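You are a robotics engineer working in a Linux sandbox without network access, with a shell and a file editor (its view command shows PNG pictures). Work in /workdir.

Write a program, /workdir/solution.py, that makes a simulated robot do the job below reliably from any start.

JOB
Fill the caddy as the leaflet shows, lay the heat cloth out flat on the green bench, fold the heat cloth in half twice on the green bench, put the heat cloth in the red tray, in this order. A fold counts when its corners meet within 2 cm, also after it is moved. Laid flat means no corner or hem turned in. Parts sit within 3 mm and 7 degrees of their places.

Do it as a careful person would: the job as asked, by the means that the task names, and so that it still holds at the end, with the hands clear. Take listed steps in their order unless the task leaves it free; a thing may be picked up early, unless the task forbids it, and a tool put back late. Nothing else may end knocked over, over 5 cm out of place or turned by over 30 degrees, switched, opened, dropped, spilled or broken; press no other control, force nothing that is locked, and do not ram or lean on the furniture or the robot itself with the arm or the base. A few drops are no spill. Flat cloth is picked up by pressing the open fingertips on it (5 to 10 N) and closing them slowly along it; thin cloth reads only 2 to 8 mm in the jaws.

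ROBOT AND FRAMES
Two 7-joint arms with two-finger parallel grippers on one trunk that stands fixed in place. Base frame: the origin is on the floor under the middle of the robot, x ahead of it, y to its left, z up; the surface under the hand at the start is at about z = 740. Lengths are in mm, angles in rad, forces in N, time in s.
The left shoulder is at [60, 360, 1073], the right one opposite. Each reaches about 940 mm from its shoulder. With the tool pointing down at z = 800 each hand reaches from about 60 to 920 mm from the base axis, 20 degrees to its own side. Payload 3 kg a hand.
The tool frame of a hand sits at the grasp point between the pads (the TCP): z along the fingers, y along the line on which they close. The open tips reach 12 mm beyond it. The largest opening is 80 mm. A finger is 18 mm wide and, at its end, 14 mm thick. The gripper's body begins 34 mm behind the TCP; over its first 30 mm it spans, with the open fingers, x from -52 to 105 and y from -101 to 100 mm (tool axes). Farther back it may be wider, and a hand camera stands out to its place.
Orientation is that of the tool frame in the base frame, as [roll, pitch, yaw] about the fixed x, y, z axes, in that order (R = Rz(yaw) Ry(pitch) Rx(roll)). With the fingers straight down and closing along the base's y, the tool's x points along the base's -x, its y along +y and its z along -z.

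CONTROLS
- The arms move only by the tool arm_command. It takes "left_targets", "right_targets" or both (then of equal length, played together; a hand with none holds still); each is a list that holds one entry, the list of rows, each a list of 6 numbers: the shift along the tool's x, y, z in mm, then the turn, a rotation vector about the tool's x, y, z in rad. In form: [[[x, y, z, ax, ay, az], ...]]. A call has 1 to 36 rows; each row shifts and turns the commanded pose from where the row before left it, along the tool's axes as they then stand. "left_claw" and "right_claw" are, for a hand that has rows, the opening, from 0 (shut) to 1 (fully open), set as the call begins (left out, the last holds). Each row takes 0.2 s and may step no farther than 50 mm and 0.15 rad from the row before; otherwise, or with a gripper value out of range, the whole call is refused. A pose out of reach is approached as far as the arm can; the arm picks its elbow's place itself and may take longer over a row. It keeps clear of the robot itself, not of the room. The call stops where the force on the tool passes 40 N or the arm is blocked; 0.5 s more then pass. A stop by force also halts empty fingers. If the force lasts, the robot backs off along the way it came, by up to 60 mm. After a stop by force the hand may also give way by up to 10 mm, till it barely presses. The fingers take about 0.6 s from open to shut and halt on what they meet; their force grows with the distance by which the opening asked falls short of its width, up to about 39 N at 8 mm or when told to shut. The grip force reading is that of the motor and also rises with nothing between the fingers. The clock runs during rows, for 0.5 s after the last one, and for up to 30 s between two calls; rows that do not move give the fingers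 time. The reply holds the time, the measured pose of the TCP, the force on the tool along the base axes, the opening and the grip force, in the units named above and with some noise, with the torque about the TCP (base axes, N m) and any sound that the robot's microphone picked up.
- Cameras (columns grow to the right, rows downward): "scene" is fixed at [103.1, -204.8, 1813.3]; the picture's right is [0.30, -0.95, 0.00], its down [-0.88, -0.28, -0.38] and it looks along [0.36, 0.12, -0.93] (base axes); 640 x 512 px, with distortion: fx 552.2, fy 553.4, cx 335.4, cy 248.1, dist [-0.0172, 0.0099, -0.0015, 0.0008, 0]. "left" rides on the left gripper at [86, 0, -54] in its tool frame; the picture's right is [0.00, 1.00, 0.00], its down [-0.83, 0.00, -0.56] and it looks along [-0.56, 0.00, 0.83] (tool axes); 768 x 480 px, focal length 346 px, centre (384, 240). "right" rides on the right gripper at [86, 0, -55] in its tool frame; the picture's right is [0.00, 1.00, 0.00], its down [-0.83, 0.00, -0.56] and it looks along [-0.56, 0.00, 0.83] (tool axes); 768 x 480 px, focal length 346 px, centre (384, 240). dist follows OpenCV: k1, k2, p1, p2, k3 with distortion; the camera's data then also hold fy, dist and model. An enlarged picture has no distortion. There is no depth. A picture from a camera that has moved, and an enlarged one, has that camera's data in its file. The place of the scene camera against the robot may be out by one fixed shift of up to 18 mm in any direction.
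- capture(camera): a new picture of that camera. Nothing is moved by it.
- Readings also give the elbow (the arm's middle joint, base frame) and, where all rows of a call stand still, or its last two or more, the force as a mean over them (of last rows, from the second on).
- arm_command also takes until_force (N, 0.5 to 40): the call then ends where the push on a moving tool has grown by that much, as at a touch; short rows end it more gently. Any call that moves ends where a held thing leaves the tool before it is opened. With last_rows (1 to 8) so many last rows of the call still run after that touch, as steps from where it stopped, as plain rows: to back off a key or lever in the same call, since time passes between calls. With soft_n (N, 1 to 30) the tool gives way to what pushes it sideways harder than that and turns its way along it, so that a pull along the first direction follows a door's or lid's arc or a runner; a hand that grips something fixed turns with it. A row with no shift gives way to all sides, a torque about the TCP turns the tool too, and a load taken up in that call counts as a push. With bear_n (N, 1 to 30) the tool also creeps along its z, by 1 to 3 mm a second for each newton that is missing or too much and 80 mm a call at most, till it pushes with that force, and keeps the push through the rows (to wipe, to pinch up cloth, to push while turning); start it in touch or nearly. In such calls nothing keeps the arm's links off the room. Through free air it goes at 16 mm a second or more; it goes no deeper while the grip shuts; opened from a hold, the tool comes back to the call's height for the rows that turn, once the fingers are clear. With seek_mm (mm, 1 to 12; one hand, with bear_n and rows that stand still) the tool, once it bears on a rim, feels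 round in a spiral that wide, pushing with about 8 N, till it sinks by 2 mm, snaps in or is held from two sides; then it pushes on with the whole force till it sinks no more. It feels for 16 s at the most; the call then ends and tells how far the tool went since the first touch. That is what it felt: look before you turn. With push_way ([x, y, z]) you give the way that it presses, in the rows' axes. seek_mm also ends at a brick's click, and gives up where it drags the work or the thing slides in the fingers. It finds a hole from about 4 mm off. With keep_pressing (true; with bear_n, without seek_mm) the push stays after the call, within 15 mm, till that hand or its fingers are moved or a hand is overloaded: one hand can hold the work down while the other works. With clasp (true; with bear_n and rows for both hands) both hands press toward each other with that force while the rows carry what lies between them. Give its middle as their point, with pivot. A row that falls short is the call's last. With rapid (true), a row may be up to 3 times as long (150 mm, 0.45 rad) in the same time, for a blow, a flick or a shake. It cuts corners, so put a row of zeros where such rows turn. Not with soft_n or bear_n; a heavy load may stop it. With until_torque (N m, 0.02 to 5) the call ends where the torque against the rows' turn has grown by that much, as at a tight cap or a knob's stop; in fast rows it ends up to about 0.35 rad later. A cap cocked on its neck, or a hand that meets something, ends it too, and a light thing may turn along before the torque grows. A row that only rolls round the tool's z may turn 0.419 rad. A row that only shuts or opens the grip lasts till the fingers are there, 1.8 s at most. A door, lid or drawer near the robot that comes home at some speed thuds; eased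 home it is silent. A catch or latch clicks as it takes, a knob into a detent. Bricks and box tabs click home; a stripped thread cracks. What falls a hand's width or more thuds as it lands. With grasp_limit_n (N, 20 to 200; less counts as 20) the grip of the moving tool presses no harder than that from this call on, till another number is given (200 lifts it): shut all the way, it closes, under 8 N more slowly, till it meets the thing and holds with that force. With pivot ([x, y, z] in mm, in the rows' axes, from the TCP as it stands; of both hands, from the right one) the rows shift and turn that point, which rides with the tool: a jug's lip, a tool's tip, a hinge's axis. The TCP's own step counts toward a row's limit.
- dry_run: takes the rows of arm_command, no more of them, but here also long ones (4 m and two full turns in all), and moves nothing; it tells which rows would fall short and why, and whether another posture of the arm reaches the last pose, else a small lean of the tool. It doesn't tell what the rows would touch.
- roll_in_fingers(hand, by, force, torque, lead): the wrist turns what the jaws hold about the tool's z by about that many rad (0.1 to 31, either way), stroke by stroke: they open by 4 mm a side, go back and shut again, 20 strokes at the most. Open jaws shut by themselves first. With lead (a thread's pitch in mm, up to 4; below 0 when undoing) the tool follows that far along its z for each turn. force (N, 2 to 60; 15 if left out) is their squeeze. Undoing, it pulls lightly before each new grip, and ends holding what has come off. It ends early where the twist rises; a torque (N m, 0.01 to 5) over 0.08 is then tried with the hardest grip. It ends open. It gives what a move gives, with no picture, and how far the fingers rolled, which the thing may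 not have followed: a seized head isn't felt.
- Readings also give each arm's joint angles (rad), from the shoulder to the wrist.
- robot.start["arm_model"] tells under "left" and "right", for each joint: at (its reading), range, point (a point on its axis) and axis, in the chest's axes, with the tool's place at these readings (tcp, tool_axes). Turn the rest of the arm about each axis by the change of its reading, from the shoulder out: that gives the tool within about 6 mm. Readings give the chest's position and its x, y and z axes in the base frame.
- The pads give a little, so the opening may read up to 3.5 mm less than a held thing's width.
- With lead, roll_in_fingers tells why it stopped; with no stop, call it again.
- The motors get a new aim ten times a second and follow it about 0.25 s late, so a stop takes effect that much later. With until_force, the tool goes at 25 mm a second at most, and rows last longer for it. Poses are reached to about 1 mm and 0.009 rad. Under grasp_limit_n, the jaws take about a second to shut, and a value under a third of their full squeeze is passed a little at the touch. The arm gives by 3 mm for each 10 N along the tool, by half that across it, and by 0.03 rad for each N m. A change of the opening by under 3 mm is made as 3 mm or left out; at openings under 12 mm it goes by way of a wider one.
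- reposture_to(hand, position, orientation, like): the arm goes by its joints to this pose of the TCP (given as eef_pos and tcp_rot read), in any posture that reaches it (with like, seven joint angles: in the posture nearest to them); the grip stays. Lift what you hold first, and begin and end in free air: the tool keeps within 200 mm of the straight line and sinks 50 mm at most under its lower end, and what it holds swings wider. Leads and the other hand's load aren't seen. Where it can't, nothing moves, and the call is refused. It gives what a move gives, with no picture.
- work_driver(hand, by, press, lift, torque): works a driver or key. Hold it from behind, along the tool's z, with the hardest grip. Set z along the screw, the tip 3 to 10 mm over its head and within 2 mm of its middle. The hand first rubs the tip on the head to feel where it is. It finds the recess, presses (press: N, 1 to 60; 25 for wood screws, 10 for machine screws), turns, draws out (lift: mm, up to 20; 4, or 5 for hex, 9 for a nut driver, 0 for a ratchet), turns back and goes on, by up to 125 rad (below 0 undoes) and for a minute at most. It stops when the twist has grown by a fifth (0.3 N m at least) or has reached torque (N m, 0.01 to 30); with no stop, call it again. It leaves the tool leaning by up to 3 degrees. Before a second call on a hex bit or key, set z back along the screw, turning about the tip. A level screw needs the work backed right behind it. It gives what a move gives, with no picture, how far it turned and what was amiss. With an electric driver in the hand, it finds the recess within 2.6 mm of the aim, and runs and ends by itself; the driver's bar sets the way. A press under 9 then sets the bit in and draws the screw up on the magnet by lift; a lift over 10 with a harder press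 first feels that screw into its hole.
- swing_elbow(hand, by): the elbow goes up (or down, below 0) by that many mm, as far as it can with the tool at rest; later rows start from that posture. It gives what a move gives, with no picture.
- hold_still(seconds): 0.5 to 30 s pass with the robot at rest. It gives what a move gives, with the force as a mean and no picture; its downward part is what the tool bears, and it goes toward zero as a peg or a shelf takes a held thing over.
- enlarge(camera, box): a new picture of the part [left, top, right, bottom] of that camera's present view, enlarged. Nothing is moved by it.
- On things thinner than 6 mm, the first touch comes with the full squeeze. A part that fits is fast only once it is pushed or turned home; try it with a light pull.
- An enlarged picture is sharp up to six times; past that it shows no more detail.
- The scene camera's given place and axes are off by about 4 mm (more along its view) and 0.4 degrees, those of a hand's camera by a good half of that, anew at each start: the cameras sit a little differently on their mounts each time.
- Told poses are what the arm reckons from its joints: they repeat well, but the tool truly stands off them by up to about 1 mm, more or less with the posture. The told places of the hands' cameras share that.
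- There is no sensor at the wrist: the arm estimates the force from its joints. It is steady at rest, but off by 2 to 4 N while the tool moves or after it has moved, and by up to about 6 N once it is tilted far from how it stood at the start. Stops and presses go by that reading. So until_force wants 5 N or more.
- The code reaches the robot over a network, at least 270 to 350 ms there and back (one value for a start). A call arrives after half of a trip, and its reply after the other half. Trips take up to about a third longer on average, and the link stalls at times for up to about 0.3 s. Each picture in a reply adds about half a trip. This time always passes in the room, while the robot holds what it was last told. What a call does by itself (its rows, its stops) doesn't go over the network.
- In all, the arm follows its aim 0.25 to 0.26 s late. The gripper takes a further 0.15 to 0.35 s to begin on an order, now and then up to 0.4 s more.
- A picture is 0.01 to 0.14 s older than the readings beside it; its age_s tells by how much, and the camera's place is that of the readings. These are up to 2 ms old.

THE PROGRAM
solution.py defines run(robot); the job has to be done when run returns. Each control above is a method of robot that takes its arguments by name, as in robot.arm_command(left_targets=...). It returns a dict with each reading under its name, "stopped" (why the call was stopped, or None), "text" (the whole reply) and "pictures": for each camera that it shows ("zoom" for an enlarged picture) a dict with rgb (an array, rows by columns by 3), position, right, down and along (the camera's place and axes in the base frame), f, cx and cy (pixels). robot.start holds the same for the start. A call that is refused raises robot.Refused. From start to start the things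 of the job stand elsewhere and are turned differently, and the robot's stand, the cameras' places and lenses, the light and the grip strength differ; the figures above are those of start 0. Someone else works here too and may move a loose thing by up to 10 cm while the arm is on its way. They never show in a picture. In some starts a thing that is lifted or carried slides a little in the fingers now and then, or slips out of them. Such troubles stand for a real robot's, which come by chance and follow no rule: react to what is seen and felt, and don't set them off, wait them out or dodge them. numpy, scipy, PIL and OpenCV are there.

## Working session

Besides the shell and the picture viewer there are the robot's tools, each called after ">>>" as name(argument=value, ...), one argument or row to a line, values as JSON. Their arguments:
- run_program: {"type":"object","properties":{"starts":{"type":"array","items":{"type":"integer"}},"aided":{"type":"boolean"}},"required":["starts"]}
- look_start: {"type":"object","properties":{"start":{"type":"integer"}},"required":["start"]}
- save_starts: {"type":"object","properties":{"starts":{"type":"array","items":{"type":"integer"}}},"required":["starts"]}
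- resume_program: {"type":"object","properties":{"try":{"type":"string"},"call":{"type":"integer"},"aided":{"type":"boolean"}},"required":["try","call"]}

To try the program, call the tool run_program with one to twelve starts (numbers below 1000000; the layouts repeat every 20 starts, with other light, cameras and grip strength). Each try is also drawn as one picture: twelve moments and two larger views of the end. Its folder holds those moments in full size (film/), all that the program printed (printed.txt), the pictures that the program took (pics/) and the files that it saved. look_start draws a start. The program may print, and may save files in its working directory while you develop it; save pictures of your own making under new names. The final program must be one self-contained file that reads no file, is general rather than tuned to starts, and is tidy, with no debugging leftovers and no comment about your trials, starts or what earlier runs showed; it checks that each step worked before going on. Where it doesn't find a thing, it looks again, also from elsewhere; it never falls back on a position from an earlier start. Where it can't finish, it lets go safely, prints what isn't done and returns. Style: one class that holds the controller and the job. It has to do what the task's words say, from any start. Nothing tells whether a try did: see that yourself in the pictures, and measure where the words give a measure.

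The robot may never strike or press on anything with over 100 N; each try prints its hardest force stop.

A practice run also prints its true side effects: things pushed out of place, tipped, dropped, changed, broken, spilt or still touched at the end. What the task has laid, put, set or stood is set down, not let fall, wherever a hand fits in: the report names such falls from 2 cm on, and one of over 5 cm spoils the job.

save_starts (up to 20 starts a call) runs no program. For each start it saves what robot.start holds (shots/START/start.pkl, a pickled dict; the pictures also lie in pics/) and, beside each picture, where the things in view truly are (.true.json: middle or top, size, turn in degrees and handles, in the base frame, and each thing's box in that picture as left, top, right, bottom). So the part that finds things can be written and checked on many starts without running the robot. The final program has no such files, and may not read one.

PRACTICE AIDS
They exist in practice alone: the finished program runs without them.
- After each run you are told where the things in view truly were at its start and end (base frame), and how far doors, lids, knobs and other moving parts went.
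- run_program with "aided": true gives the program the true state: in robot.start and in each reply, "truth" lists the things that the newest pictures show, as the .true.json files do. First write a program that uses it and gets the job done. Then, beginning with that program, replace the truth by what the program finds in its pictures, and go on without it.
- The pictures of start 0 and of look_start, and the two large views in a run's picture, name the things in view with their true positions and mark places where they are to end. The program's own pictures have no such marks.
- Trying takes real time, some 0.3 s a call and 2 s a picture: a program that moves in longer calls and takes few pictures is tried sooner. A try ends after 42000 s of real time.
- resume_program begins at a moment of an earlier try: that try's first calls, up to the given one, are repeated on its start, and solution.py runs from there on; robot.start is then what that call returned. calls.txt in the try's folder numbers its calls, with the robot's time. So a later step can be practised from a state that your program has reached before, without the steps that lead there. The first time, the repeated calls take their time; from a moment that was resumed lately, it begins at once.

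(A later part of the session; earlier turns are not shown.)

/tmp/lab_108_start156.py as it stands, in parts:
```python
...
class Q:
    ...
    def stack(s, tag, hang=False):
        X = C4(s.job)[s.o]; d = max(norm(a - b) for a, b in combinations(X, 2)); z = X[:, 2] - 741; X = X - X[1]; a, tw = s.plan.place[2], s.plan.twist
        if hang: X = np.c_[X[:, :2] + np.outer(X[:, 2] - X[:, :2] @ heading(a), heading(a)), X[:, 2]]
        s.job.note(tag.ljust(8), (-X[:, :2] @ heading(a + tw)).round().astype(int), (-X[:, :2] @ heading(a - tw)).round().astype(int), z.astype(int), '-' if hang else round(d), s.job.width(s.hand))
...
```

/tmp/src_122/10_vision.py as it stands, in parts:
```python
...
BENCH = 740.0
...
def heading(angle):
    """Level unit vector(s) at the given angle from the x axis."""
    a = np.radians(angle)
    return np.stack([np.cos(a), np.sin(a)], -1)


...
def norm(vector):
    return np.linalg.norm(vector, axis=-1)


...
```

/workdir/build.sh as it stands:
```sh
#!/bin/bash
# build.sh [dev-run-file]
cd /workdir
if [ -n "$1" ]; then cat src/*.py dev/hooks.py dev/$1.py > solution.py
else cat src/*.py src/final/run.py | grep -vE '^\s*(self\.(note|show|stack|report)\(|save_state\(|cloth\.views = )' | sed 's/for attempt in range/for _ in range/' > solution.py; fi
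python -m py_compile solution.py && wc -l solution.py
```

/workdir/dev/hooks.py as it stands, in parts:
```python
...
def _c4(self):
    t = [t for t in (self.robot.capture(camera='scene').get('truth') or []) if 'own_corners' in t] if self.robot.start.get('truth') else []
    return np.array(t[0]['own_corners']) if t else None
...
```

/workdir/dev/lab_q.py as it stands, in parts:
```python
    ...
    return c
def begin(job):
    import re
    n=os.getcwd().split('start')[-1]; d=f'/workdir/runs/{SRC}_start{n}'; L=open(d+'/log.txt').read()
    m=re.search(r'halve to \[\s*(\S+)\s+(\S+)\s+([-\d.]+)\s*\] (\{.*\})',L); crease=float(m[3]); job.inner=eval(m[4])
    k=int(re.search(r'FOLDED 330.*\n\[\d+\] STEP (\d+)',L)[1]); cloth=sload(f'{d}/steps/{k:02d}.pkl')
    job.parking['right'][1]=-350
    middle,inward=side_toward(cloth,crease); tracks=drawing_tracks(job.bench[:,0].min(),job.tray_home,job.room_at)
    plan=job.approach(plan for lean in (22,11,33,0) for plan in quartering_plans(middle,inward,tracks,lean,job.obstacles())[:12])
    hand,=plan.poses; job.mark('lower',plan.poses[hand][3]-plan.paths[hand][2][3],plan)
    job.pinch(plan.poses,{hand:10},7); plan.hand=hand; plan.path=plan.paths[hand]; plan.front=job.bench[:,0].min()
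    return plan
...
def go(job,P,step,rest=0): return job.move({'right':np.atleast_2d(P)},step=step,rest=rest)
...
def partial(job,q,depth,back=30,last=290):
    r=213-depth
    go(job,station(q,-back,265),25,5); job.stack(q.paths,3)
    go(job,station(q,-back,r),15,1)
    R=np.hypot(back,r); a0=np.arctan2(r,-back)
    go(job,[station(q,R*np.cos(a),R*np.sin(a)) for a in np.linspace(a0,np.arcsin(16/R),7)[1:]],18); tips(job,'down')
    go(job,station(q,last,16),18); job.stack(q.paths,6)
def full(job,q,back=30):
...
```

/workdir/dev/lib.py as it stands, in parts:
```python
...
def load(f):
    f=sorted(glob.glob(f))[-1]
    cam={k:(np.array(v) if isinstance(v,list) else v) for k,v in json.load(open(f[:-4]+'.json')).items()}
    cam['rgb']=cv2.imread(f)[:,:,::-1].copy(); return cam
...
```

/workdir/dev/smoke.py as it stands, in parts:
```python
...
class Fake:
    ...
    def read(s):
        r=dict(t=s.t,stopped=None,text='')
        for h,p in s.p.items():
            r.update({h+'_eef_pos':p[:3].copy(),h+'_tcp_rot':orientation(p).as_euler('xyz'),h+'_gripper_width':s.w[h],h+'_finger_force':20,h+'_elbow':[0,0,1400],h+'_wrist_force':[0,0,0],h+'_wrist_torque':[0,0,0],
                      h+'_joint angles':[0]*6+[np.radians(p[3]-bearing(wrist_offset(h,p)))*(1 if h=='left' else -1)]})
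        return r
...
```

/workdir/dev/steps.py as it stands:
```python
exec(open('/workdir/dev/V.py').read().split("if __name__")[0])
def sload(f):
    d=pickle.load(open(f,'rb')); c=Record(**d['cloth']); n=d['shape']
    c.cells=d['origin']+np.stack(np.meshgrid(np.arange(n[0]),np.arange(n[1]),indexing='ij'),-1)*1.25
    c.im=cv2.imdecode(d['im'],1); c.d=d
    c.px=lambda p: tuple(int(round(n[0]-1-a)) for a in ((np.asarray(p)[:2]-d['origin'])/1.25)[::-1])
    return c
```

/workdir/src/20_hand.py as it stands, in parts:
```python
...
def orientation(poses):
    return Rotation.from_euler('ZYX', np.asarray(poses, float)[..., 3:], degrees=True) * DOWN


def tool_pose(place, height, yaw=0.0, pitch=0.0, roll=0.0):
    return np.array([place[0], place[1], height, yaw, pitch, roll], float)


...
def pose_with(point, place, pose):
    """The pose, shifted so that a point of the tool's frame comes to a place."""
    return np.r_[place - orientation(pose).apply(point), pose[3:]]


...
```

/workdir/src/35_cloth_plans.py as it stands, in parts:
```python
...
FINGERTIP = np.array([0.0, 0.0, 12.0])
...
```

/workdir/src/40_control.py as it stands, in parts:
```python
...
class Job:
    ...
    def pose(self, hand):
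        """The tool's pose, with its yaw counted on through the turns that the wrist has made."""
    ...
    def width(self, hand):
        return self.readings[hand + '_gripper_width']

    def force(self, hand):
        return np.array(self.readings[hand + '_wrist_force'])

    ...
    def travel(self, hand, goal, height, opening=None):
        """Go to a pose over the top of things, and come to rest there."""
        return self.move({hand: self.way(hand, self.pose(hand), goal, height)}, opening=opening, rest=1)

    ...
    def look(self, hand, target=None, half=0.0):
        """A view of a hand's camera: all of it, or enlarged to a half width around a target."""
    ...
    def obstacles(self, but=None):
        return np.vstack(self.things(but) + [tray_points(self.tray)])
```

```bash
cd /workdir; wc dev/variants.txt dev/params.txt
```

```text
  0   0   0 dev/variants.txt
  0   5 115 dev/params.txt
  0   5 115 total
```

```bash
cd /workdir && cat dev/G.py; for s in 201 204 207 215 208 209; do echo -n "$s: "; grep -A1 "FOLDED" runs/123_start$s/log.txt | grep -oE "STEP [0-9]+|FOLDED [0-9]+" | tr '\n' ' '; echo; done
```

```text
# G.py W C run:start:a-b ... -> cropped montage of steps
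import sys; exec(open('/workdir/dev/steps.py').read())
W,C=int(sys.argv[1]),int(sys.argv[2]); ims=[]
for a in sys.argv[3:]:
    r,s,n=a.split(':'); d=sorted(glob.glob(f'/workdir/runs/{r}_start{s}'))[-1]
    ns=[k for p in n.split(',') for k in (range(int(p.split('-')[0]),int(p.split('-')[1])+1) if '-' in p else [int(p)])]
    for k in ns:
        f=f'{d}/steps/{k:02d}.png'
        if not os.path.exists(f): ims.append(np.zeros((W,W,3))); continue
        im=cv2.imread(f)[...,::-1]; c=sload(f[:-3]+'pkl'); m=(c.outline.min(0)+c.outline.max(0))/2; x,y=c.px(m); h=int(os.environ.get('H',170))
        top=im[:26,:].copy(); im=np.pad(im,((200,200),(200,200),(0,0)))[y+200-h:y+200+h,x+200-h:x+200+h].copy()
        msk=(top.min(-1)>245)[:,:2*h]; im[:26][:,:msk.shape[1]][msk]=255
        cv2.putText(im,s,(4,2*h-6),0,0.7,(255,255,0),2); ims.append(im)
sheet(ims,C,W)
201: FOLDED 330 STEP 6 FOLDED 165 STEP 8 FOLDED 330 STEP 17 
204: FOLDED 330 STEP 6 FOLDED 165 STEP 8 FOLDED 330 STEP 23 FOLDED 165 STEP 25 
207: FOLDED 330 STEP 8 FOLDED 165 STEP 10 
215: FOLDED 330 STEP 7 FOLDED 165 STEP 9 
208: FOLDED 330 STEP 7 FOLDED 165 STEP 9 FOLDED 165 STEP 11 
209: FOLDED 330 STEP 7 FOLDED 165 STEP 9 FOLDED 165 STEP 11 
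```

```bash
cd /workdir && H=150 python dev/G.py 330 4 123:201:7,8 123:204:7,8,24,25 123:207:9,10 123:215:8,9 123:208:8,9 123:209:8,9
```

```text
(no output)
```

View /workdir/v/m.png

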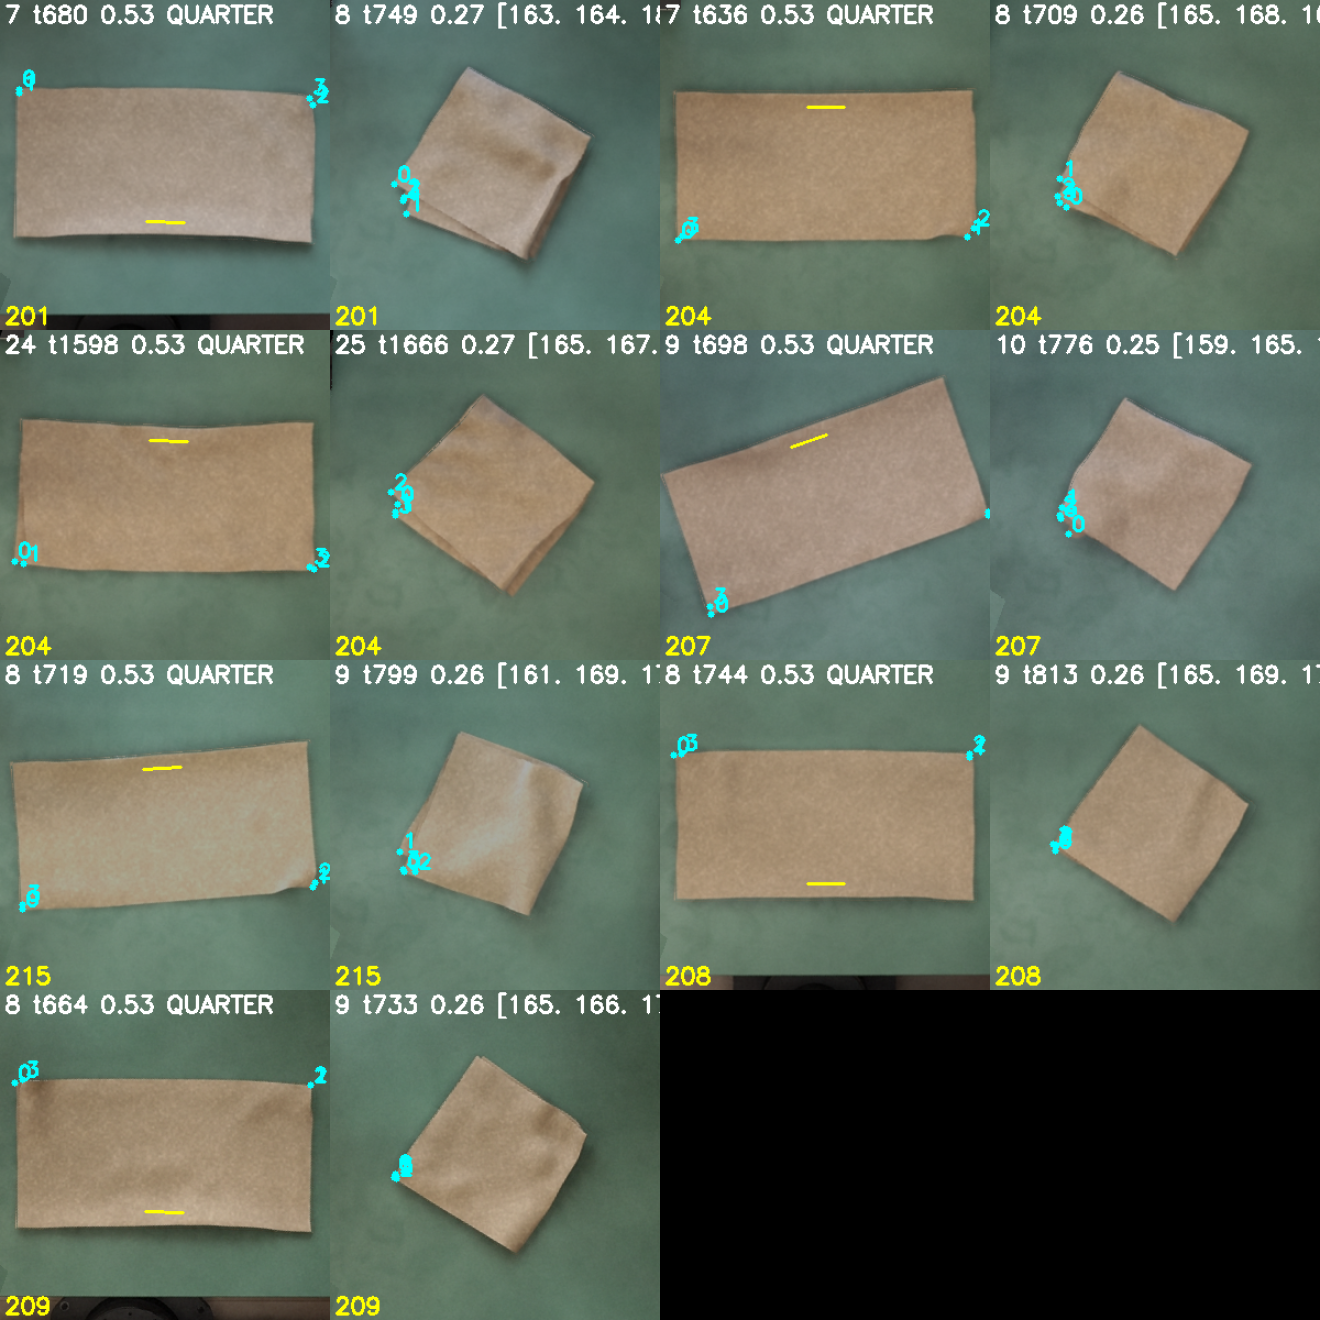

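```bash
cd /workdir && cat > dev/PAR.py <<'E'
import sys,re,glob
for run in sys.argv[1:]:
  for d in sorted(glob.glob(f'/workdir/runs/{run}_start*')):
    L=open(d+'/log.txt').read()
    for m in re.finditer(r'halve to .*?(\{.*\})\n(?:(?!.*halve to).*\n)*?\[\d+\] quarter to \[.*?\] \w+ \[(.*?)\] \[(.*?)\] (\{.*\})\n((?:(?!.*halve to).*\n){1,12})',L):
        I,B=eval(m[1]),eval(m[4]); A={0,1,2,3}
        try: o=[list(s)[0] for s in ((A-I)&B,I&B,I-B,A-I-B)]
        except: continue
        p=[float(x) for x in m[2].split()]; h=[float(x) for x in m[3].split()]
        st={k:re.sub(r'\s+',' ',v) for k,v in re.findall(r'stack (hang|drawn) (\[.*?\] \[.*?\] \[.*?\] \d+ \S+)',m[5])}
        print(d.split('/')[-1].replace('_start',':'),o,'EVEN' if o[0]%2==0 else 'odd ',f'p{p[4]:.0f} x{h[0]:.0f}',re.sub(r' \[[^\]]*\] \d+ (\S+)$',r' w\1',st.get('hang','')),'->',st.get('drawn'))
E
python dev/PAR.py 113 123 | sort -k6,6
```

```text
113:187 [2, 1, 0, 3] EVEN p-22 x190 [-16 0 3 -9] [14 0 8 4] w3.2 -> [ 1 0 6 -11] [-9 0 -1 -4] [ 0 2 2 18] 23 3.5
113:190 [0, 3, 2, 1] EVEN p-22 x190 [-11 0 -1 -14] [10 0 -4 7] w3.4 -> [-24 0 1 4] [11 0 -4 -4] [0 1 3 4] 32 3.6
113:192 [2, 3, 0, 1] EVEN p22 x215 [-11 0 -2 -16] [10 0 2 8] w4.2 -> [ -7 0 -4 -11] [-1 0 1 2] [0 2 6 5] 11 3.9
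113:200 [0, 3, 2, 1] EVEN p-22 x192 [-9 0 1 -9] [30 0 20 26] w3.2 -> [-26 0 3 -21] [11 0 -7 10] [0 0 1 3] 34 3.2
123:201 [2, 3, 0, 1] EVEN p-22 x265  -> None
123:204 [0, 3, 2, 1] EVEN p-22 x265 [-13 0 -1 -16] [11 0 1 9] w3.2 -> [ 4 0 -6 -25] [-9 0 4 12] [5 4 5 0] 36 3.4
123:205 [0, 1, 2, 3] EVEN p22 x265 [-12 0 4 -12] [12 0 -1 12] w4.9 -> None
123:207 [0, 3, 2, 1] EVEN p-22 x192 [ -8 0 1 -16] [ 9 0 -3 8] w3.5 -> [ 13 0 -2 -10] [-11 0 2 4] [0 9 8 6] 28 3.5
123:213 [2, 1, 0, 3] EVEN p-11 x192 [-13 0 1 -10] [14 0 7 4] w3.6 -> [ -2 0 4 -12] [-8 0 5 2] [ 8 9 13 28] 24 3.6
113:189 [3, 0, 1, 2] odd  p22 x315 [-11 0 -5 -14] [ 4 0 -4 4] w3.7 -> [-1 0 1 -1] [ 1 0 -4 -1] [0 2 3 4] 5 3.7
113:191 [3, 2, 1, 0] odd  p-11 x215 [-11 0 4 -8] [ 6 0 -4 5] w3.6 -> [ 1 0 1 -6] [5 0 5 8] [0 2 3 8] 12 3.4
113:194 [3, 0, 1, 2] odd  p22 x255 [-16 0 -5 -10] [ 8 0 -2 1] w3.8 -> [5 0 5 2] [ 1 0 -4 -1] [ 0 2 10 11] 11 3.5
113:195 [1, 2, 3, 0] odd  p22 x192 [-11 0 1 -6] [ 6 0 -4 4] w3.1 -> [ 2 0 7 -11] [ 2 0 -1 16] [ 0 2 5 14] 27 3.1
123:201 [3, 2, 1, 0] odd  p-22 x265 [-18 0 11 -12] [ 9 0 -8 12] w3.3 -> [ 4 0 17 -11] [ -1 0 -11 15] [1 2 5 0] 38 3.3
123:203 [1, 0, 3, 2] odd  p22 x190 [-14 0 -11 -8] [ 6 0 -18 5] w3.6 -> [-4 0 -5 -1] [ 4 0 -19 4] [ 5 4 3 11] 25 3.4
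123:204 [1, 0, 3, 2] odd  p-22 x265 [-14 0 -9 -22] [ 3 0 6 13] w3.4 -> [ 8 0 13 -8] [-3 0 -6 13] [0 1 0 3] 28 3.4
123:205 [3, 0, 1, 2] odd  p22 x265 [-18 0 -10 -13] [ 8 0 3 11] w3.5 -> [-4 0 -1 -2] [5 0 6 8] [2 2 6 8] 10 3.5
123:208 [3, 0, 1, 2] odd  p22 x265 [-17 0 -5 -14] [1 0 1 0] w4.0 -> [3 0 6 2] [-4 0 -5 -6] [0 1 1 3] 8 4.0
123:209 [3, 0, 1, 2] odd  p22 x310 [-23 0 -8 -18] [10 0 0 7] w4.0 -> [-3 0 -2 -5] [1 0 2 4] [2 3 6 7] 7 3.8
123:213 [1, 0, 3, 2] odd  p-11 x192 [ -8 0 -1 -11] [-1 0 -6 4] w3.3 -> [2 0 8 8] [ -1 0 -11 -5] [ 6 7 1 11] 15 3.3
123:215 [1, 2, 3, 0] odd  p22 x190 [-6 0 -2 -8] [1 0 1 9] w4.2 -> [27 0 11 10] [-10 0 6 7] [2 1 3 3] 29 3.4
```

```bash
cd /workdir && python -c "
import pickle,numpy as np
s=pickle.load(open('shots/0/start.pkl','rb'))
for h in ('left','right'):
    m=s['arm_model'][h]; j=m['joints'] if 'joints' in m else m
    print(h,[np.degrees(x['range']).round().tolist() for x in j] if isinstance(j,list) else list(j))
"; cat dev/mq.sh dev/LL.sh; for s in 201:667 204:620 207:683 215:706; do awk -v t=${s#*:} '{match($0,/[0-9]+\.[0-9]+ s/)}; 1' runs/123_start${s%:*}/calls.txt | head -0; done; sed -n '290,293p' runs/123_start201/calls.txt | cut -c1-150
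```

```text
left ['at', 'range', 'point', 'axis', 'slides', 'tcp', 'tool_axes']
right ['at', 'range', 'point', 'axis', 'slides', 'tcp', 'tool_axes']
#!/bin/bash
cd /workdir; cat dev/lab_q.py - > dev/run_lab2.py; cp dev/run_lab2.py /tmp/lab_$(ls runs | tail -1).py; ./build.sh run_lab2
#!/bin/bash
cd /workdir; for d in $(ls runs | tail -${1:-1}); do echo "== $d"; grep -v "\] cloth \|\] end\|\] half" runs/$d/log.txt | sed 's/^\[[0-9]*\] //' | cut -c1-${2:-200}; done
290 664.4 s enlarge
291 666.8 s arm_command
292 667.2 s enlarge
293 668.9 s capture
```

```bash
cd /workdir && python -c "
import pickle,numpy as np
s=pickle.load(open('shots/0/start.pkl','rb'))
for h in ('left','right'): print(h,np.degrees(s['arm_model'][h]['range']).round().tolist())
"; for s in 201:668 204:621 207:684 215:707 208:728; do echo -n "${s%:*}: "; awk -v t=${s#*:} '$2+0<=t && $4=="enlarge"{n=$1} END{print n}' runs/123_start${s%:*}/calls.txt; done
sed -i "s/^SRC=.*/SRC='123'/" dev/lab_q.py
python - <<'E'
s=open('/workdir/dev/lab_q.py').read()
s=s.replace("job.stack(q.paths,6)","job.stack(q.paths,18)").replace("job.parking['right'][1]=-350\n","job.parking['right'][1]=-350; job.held=None\n")
s=s.replace("def begin(job):","TWIST=0\ndef begin(job):").replace("job.obstacles())[:12])","job.obstacles())[:60] if not TWIST or plan.twist*TWIST>0)")
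s+='''
def st(job,q,tag,tw=1,rev=False,a=0,hang=False):
    X=_c4(job); I,B,A=job.inner,job.lower,{0,1,2,3}; order=[list(s)[0] for s in ((A-I)&B,I&B,I-B,A-I-B)][::-1 if rev else 1]
    X=X[order]; d=max(norm(a-b) for a,b in combinations(X,2)); z=X[:,2]-741; tip=X[:,0]-job.pose('right')[0]; X=X-X[1]; tw=q.twist*(-1 if rev else 1)
    if hang: X[:,0]=X[:,2]
    job.note(tag,(-X[:,:2]@heading(a+tw)).round().astype(int),(-X[:,:2]@heading(a-tw)).round().astype(int),(tip if hang else z).astype(int),round(d),job.width('right'))
def turned_to(q,ahead,rise,yaw):
    return pose_with(FINGERTIP,np.r_[q.front+ahead,(q.path[2][:3]+orientation(q.path[2]).apply(FINGERTIP))[1],BENCH+rise],np.r_[0,0,0,yaw,q.path[2][4:]])
def draw(job,q,back=60,yaw=90,yaw2=None,last=270,rev=False,step=18):
    go(job,turned_to(q,-back,265,yaw),25,5); st(job,q,'hang',rev=rev,hang=True)
    go(job,turned_to(q,-back,31,yaw),20); go(job,[turned_to(q,15-back,16,yaw),turned_to(q,last,16,yaw2 or yaw)],step); st(job,q,'  drawn',rev=rev)
def up(job,q,yaw=90): go(job,[turned_to(q,220,130,yaw),turned_to(q,120,265,yaw)],18)
'''
open('/workdir/dev/lab_q.py','w').write(s)
E
dev/mq.sh <<'E'
def exp(job,q):
    go(job,q.path[:2],15); draw(job,q); up(job,q); draw(job,q); up(job,q)
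    draw(job,q,yaw=255,yaw2=240,rev=True,last=250); up(job,q,240)
    draw(job,q)
E
```

```text
left [[-164.0, 164.0], [-99.0, 99.0], [-164.0, 164.0], [6.0, 174.0], [-164.0, 164.0], [-33.0, 179.0], [-209.0, 119.0]]
right [[-164.0, 164.0], [-99.0, 99.0], [-164.0, 164.0], [6.0, 174.0], [-164.0, 164.0], [-33.0, 179.0], [-209.0, 119.0]]
201: 292
204: 270
207: 304
215: 291
208: 293
2317 solution.py
```

>>> resume_program(
  try="123_start201",
  call=292,
  aided=true,
)

```text
start 201: the program ran to its end; ended at 770 s after 38 calls; force stops 0; side effects: kit tray was pushed out of place; heat cloth is still touched; picture: runs/124_start201/film.png
truly, at the start (base frame, mm): wooden caddy middle [622.0, 442.0, 757.0], turned 170.0 degrees; green stringer tube middle [615.0, 309.0, 797.0], turned -89.0 degrees; red stringer tube middle [674.0, 297.0, 797.0], turned -68.0 degrees; blue stringer tube middle [591.0, 164.0, 797.0], turned -65.0 degrees; black stringer tube middle [718.0, 58.0, 797.0], turned -79.0 degrees; short candle middle [504.0, 272.0, 779.0], turned -123.0 degrees; short candle middle [383.0, 342.0, 779.0], turned -121.0 degrees; candle block middle [603.0, 235.0, 765.0], turned 101.0 degrees; glue bottle middle [425.0, 175.0, 784.0], turned -49.0 degrees; heat cloth middle [546.0, -106.0, 760.0], its own corners [[539.0, -5.0, 741.0], [491.0, -136.0, 753.0], [505.0, -260.0, 762.0], [667.0, -60.0, 741.0]], 37% lying open; green bench top [670.0, -57.0, 740.0], turned 90.0 degrees; kit tray top [540.0, -435.0, 744.0], turned -90.0 degrees; red tray middle [540.0, -435.0, 755.0], turned -90.0 degrees; leaflet middle [867.0, 215.0, 873.0], turned -89.0 degrees
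truly, at the end (base frame, mm): wooden caddy middle [625.0, 442.0, 757.0], turned 169.0 degrees; green stringer tube middle [557.0, 426.0, 805.0], turned -90.0 degrees; red stringer tube middle [682.0, 403.0, 805.0], turned -68.0 degrees; blue stringer tube middle [599.0, 418.0, 805.0], turned -65.0 degrees; black stringer tube middle [640.0, 412.0, 805.0], turned -80.0 degrees; short candle middle [649.0, 466.0, 787.0], turned -101.0 degrees; short candle middle [690.0, 459.0, 787.0], turned -116.0 degrees; candle block middle [612.0, 474.0, 773.0], turned 170.0 degrees; glue bottle middle [572.0, 482.0, 792.0], turned -50.0 degrees; heat cloth middle [503.0, -46.0, 744.0], its own corners [[390.0, -26.0, 749.0], [392.0, -68.0, 743.0], [392.0, -49.0, 743.0], [391.0, -43.0, 742.0]], 27% lying open; green bench top [670.0, -57.0, 740.0], turned 90.0 degrees; kit tray top [541.0, -523.0, 744.0], turned -90.0 degrees; leaflet middle [867.0, 215.0, 873.0], turned -89.0 degrees
```

```bash
cd /workdir && dev/LL.sh 1
```

```text
== 124_start201
pinch [('right', (758.1), 3.3, 22.0)]
hang [-16   0  11 -11] [ 8  0 -4 12] [-17 -17 -27 -30] 31 3.3
  drawn [ 4  0 17 -5] [  0   0 -11   9] [0 2 4 0] 30 3.3
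hang [-9  0 14 -8] [  9   0 -10   8] [ -4   1   0 -12] 32 3.3
  drawn [  2   0  17 -10] [  2   0 -13  13] [1 2 4 0] 37 3.3
hang [-24   0  -8 -25] [21  0  6 21] [ 2  3 -7 -4] 33 3.1
  drawn [-18   0   2   1] [10  0 -5  2] [1 0 2 3] 25 3.3
hang [-13   0   8  -8] [14  0 -3 11] [  6  11   3 -14] 30 2.6
  drawn [ -4   0  13 -15] [  5   0 -13  18] [1 2 2 8] 42 2.6
```

```bash
cd /workdir && dev/mq.sh <<'E'
TWIST=-1
def exp(job,q):
    job.note(q.poses,job.force('right'))
    go(job,q.path[:2],15); draw(job,q); up(job,q); draw(job,q)
E
```

```text
2317 solution.py
```

>>> resume_program(
  try="123_start201",
  call=292,
  aided=true,
)

```text
start 201: the program ran to its end; ended at 734 s after 26 calls; force stops 0; side effects: kit tray was pushed out of place; heat cloth is still touched; picture: runs/125_start201/film.png
truly, at the start (base frame, mm): wooden caddy middle [622.0, 442.0, 757.0], turned 170.0 degrees; green stringer tube middle [615.0, 309.0, 797.0], turned -89.0 degrees; red stringer tube middle [674.0, 297.0, 797.0], turned -68.0 degrees; blue stringer tube middle [591.0, 164.0, 797.0], turned -65.0 degrees; black stringer tube middle [718.0, 58.0, 797.0], turned -79.0 degrees; short candle middle [504.0, 272.0, 779.0], turned -123.0 degrees; short candle middle [383.0, 342.0, 779.0], turned -121.0 degrees; candle block middle [603.0, 235.0, 765.0], turned 101.0 degrees; glue bottle middle [425.0, 175.0, 784.0], turned -49.0 degrees; heat cloth middle [546.0, -106.0, 760.0], its own corners [[539.0, -5.0, 741.0], [491.0, -136.0, 753.0], [505.0, -260.0, 762.0], [667.0, -60.0, 741.0]], 37% lying open; green bench top [670.0, -57.0, 740.0], turned 90.0 degrees; kit tray top [540.0, -435.0, 744.0], turned -90.0 degrees; red tray middle [540.0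, -435.0, 755.0], turned -90.0 degrees; leaflet middle [867.0, 215.0, 873.0], turned -89.0 degrees
truly, at the end (base frame, mm): wooden caddy middle [625.0, 442.0, 757.0], turned 169.0 degrees; green stringer tube middle [557.0, 426.0, 805.0], turned -90.0 degrees; red stringer tube middle [682.0, 403.0, 805.0], turned -68.0 degrees; blue stringer tube middle [599.0, 418.0, 805.0], turned -65.0 degrees; black stringer tube middle [640.0, 412.0, 805.0], turned -80.0 degrees; short candle middle [649.0, 466.0, 787.0], turned -101.0 degrees; short candle middle [690.0, 459.0, 787.0], turned -116.0 degrees; candle block middle [612.0, 474.0, 773.0], turned 170.0 degrees; glue bottle middle [572.0, 482.0, 792.0], turned -50.0 degrees; heat cloth middle [505.0, -23.0, 745.0], its own corners [[416.0, -40.0, 742.0], [391.0, -21.0, 748.0], [396.0, -4.0, 746.0], [399.0, -19.0, 750.0]], 25% lying open; green bench top [670.0, -57.0, 740.0], turned 90.0 degrees; kit tray top [541.0, -523.0, 744.0], turned -90.0 degrees; leaflet middle [867.0, 215.0, 873.0], turned -89.0 degrees
```

```bash
cd /workdir && dev/LL.sh 1
```

```text
== 125_start201
pinch [('right', (757.6), 4.2, 20.3)]
{'right': ([422.49, -73.53, 754.53, 179.  ,  22.  ,   0.  ])} [ 2.1 -1.5  0.7]
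hang [-17   0  -1 -20] [10  0 -8  3] [12 13  2  0] 26 3.7
  drawn [-27   0   8  -6] [ -8   0 -14  -4] [ 1  7  7 10] 36 3.7
hang [-34   0   0 -16] [  4   0 -11  -1] [25  3 -8 -2] 50 3.7
move ('ELBOW', [('right', ([ 143.,  -45., 1093.]), ([595., -40., 768.,  90., -23.,  -0.]))])
  drawn [-31   0   8  -4] [ -4   0 -16  -7] [1 7 5 9] 41 3.7
```

```bash
cd /workdir && cat > dev/PW.py <<'E'
import sys,re,glob
for run in sys.argv[1:]:
  for d in sorted(glob.glob(f'/workdir/runs/{run}_start*')):
    L=open(d+'/log.txt').read()
    for m in re.finditer(r'ironed \(.*?(\[\d+, \d+\])\)\n(?:(?!.*halve to).*\n)*?\[\d+\] quarter to \[.*?\] (\w+) \[(.*?)\] \[(.*?)\].*\n((?:(?!.*halve to).*\n){1,14})',L):
        p=[float(x) for x in m[3].split()]; h=[float(x) for x in m[4].split()]
        w=re.findall(r"pinch \[\('\w+', \((.*?)\), (\S+), (\S+)\)",m[5]); dr=re.findall(r'stack drawn (\[.*?\] \[.*?\]) \[.*?\] (\d+) (\S+)',m[5])
        print(d.split('/')[-1].replace('_start',':'),f'p{p[4]:.0f} y{p[3]:.0f} x{h[0]:.0f}',m[1],' '.join('/'.join(x) for x in w),re.sub(r'\s+',' ',' '.join(dr[0])) if dr else '')
E
python dev/PW.py 113 123 | sort -k2,2
```

```text
113:191 p-11 y93 x215 [6, 9] 756.6/3.6/43.2 757.1/5.2/7.9 757.3/3.4/43.4 [ 1 0 1 -6] [5 0 5 8] 12 3.4
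123:213 p-11 y24 x192 [10, 17] 756.9/3.6/40.1 [ -2 0 4 -12] [-8 0 5 2] 24 3.6
123:213 p-11 y24 x192 [3, 9] 757.8/3.3/40.3 [2 0 8 8] [ -1 0 -11 -5] 15 3.3
113:187 p-22 y24 x190 [5, 20] 758.1/3.5/35.2 [ 1 0 6 -11] [-9 0 -1 -4] 23 3.5
113:190 p-22 y171 x190 [3, 3] 757.1/3.4/34.4 [-24 0 1 4] [11 0 -4 -4] 32 3.6
113:200 p-22 y197 x192 [7, 26] 757.0/3.2/26.8 757.1/0.0/18.8 [-26 0 3 -21] [11 0 -7 10] 34 3.2
123:201 p-22 y-0 x265 [9, 9] 758.3/2.2/12.8 757.9/2.2/22.3 757.6/2.2/14.2 757.0/4.2/4.2 757.3/4.2/4.3 756.8/4.2/3.6 
123:201 p-22 y-1 x265 [5, 9] 758.0/3.3/22.2 [ 4 0 17 -11] [ -1 0 -11 15] 38 3.3
123:204 p-22 y179 x265 [7, 11] 757.1/3.6/32.1 [ 8 0 13 -8] [-3 0 -6 13] 28 3.4
123:204 p-22 y180 x265 [7, 12] 757.2/3.4/31.9 [ 4 0 -6 -25] [-9 0 4 12] 36 3.4
123:207 p-22 y199 x192 [4, 9] 756.6/3.7/33.1 [ 13 0 -2 -10] [-11 0 2 4] 28 3.5
113:189 p22 y183 x315 [7, 8] 759.0/3.7/23.8 [-1 0 1 -1] [ 1 0 -4 -1] 5 3.7
113:192 p22 y2 x215 [4, 4] 757.3/6.6/2.7 757.3/4.5/24.9 [ -7 0 -4 -11] [-1 0 1 2] 11 3.9
113:194 p22 y177 x255 [5, 6] 757.0/3.8/29.5 [5 0 5 2] [ 1 0 -4 -1] 11 3.5
113:195 p22 y2 x192 [4, 8] 758.5/3.4/38.0 [ 2 0 7 -11] [ 2 0 -1 16] 27 3.1
123:203 p22 y2 x190 [6, 35] 755.3/3.8/30.3 [-4 0 -5 -1] [ 4 0 -19 4] 25 3.4
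123:205 p22 y-6 x265 [11, 11] 757.7/5.6/3.7 757.7/5.2/5.8 757.7/5.2/7.6 758.2/2.8/30.0 
123:205 p22 y175 x265 [8, 17] 757.9/3.5/31.9 [-4 0 -1 -2] [5 0 6 8] 10 3.5
123:208 p22 y180 x265 [4, 14] 757.2/4.3/24.7 [3 0 6 2] [-4 0 -5 -6] 8 4.0
123:209 p22 y179 x310 [2, 9] 757.8/3.8/27.7 [-3 0 -2 -5] [1 0 2 4] 7 3.8
123:215 p22 y4 x190 [6, 6] 757.1/4.7/23.8 [27 0 11 10] [-10 0 6 7] 29 3.4
```

```bash
cd /workdir && cat >> dev/lab_q.py <<'E'
def peek(job,q,yaws=(90,135,180),rise=430):
    go(job,turned_to(q,150,rise,90),20,4); c=job.pose('right')[:3]-(0,0,120); ims=[]
    P=pose_with(job.cameras['left'].offset,np.r_[c[0]-60,c[1]+230,815],tool_pose((0,0),0,-75,-88)); job.travel('left',P,1000,80)
    for yaw in yaws:
        go(job,turned_to(q,150,rise,yaw),20,8); ims.append(job.look('left',job.pose('right')[:3]-(0,0,120),150).rgb[:,144:624])
    job.travel('left',job.parking['left'],1000); go(job,turned_to(q,150,rise,90),20)
    cv2.imwrite('peek.png',np.hstack(ims)[...,::-1])
E
dev/mq.sh <<'E'
TWIST=1
def exp(job,q):
    job.note(q.poses,job.force('right'))
    go(job,q.path[:2],15); peek(job,q,(-20,30,75,165))
E
cat > /tmp/x.sh <<'E'
cd /workdir; dev/mq.sh <<'F'
TWIST=-1
def exp(job,q):
    job.note(q.poses,job.force('right'))
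    go(job,q.path[:2],15); peek(job,q,(170,120,75,-15))
F
E
```

```text
2324 solution.py
```

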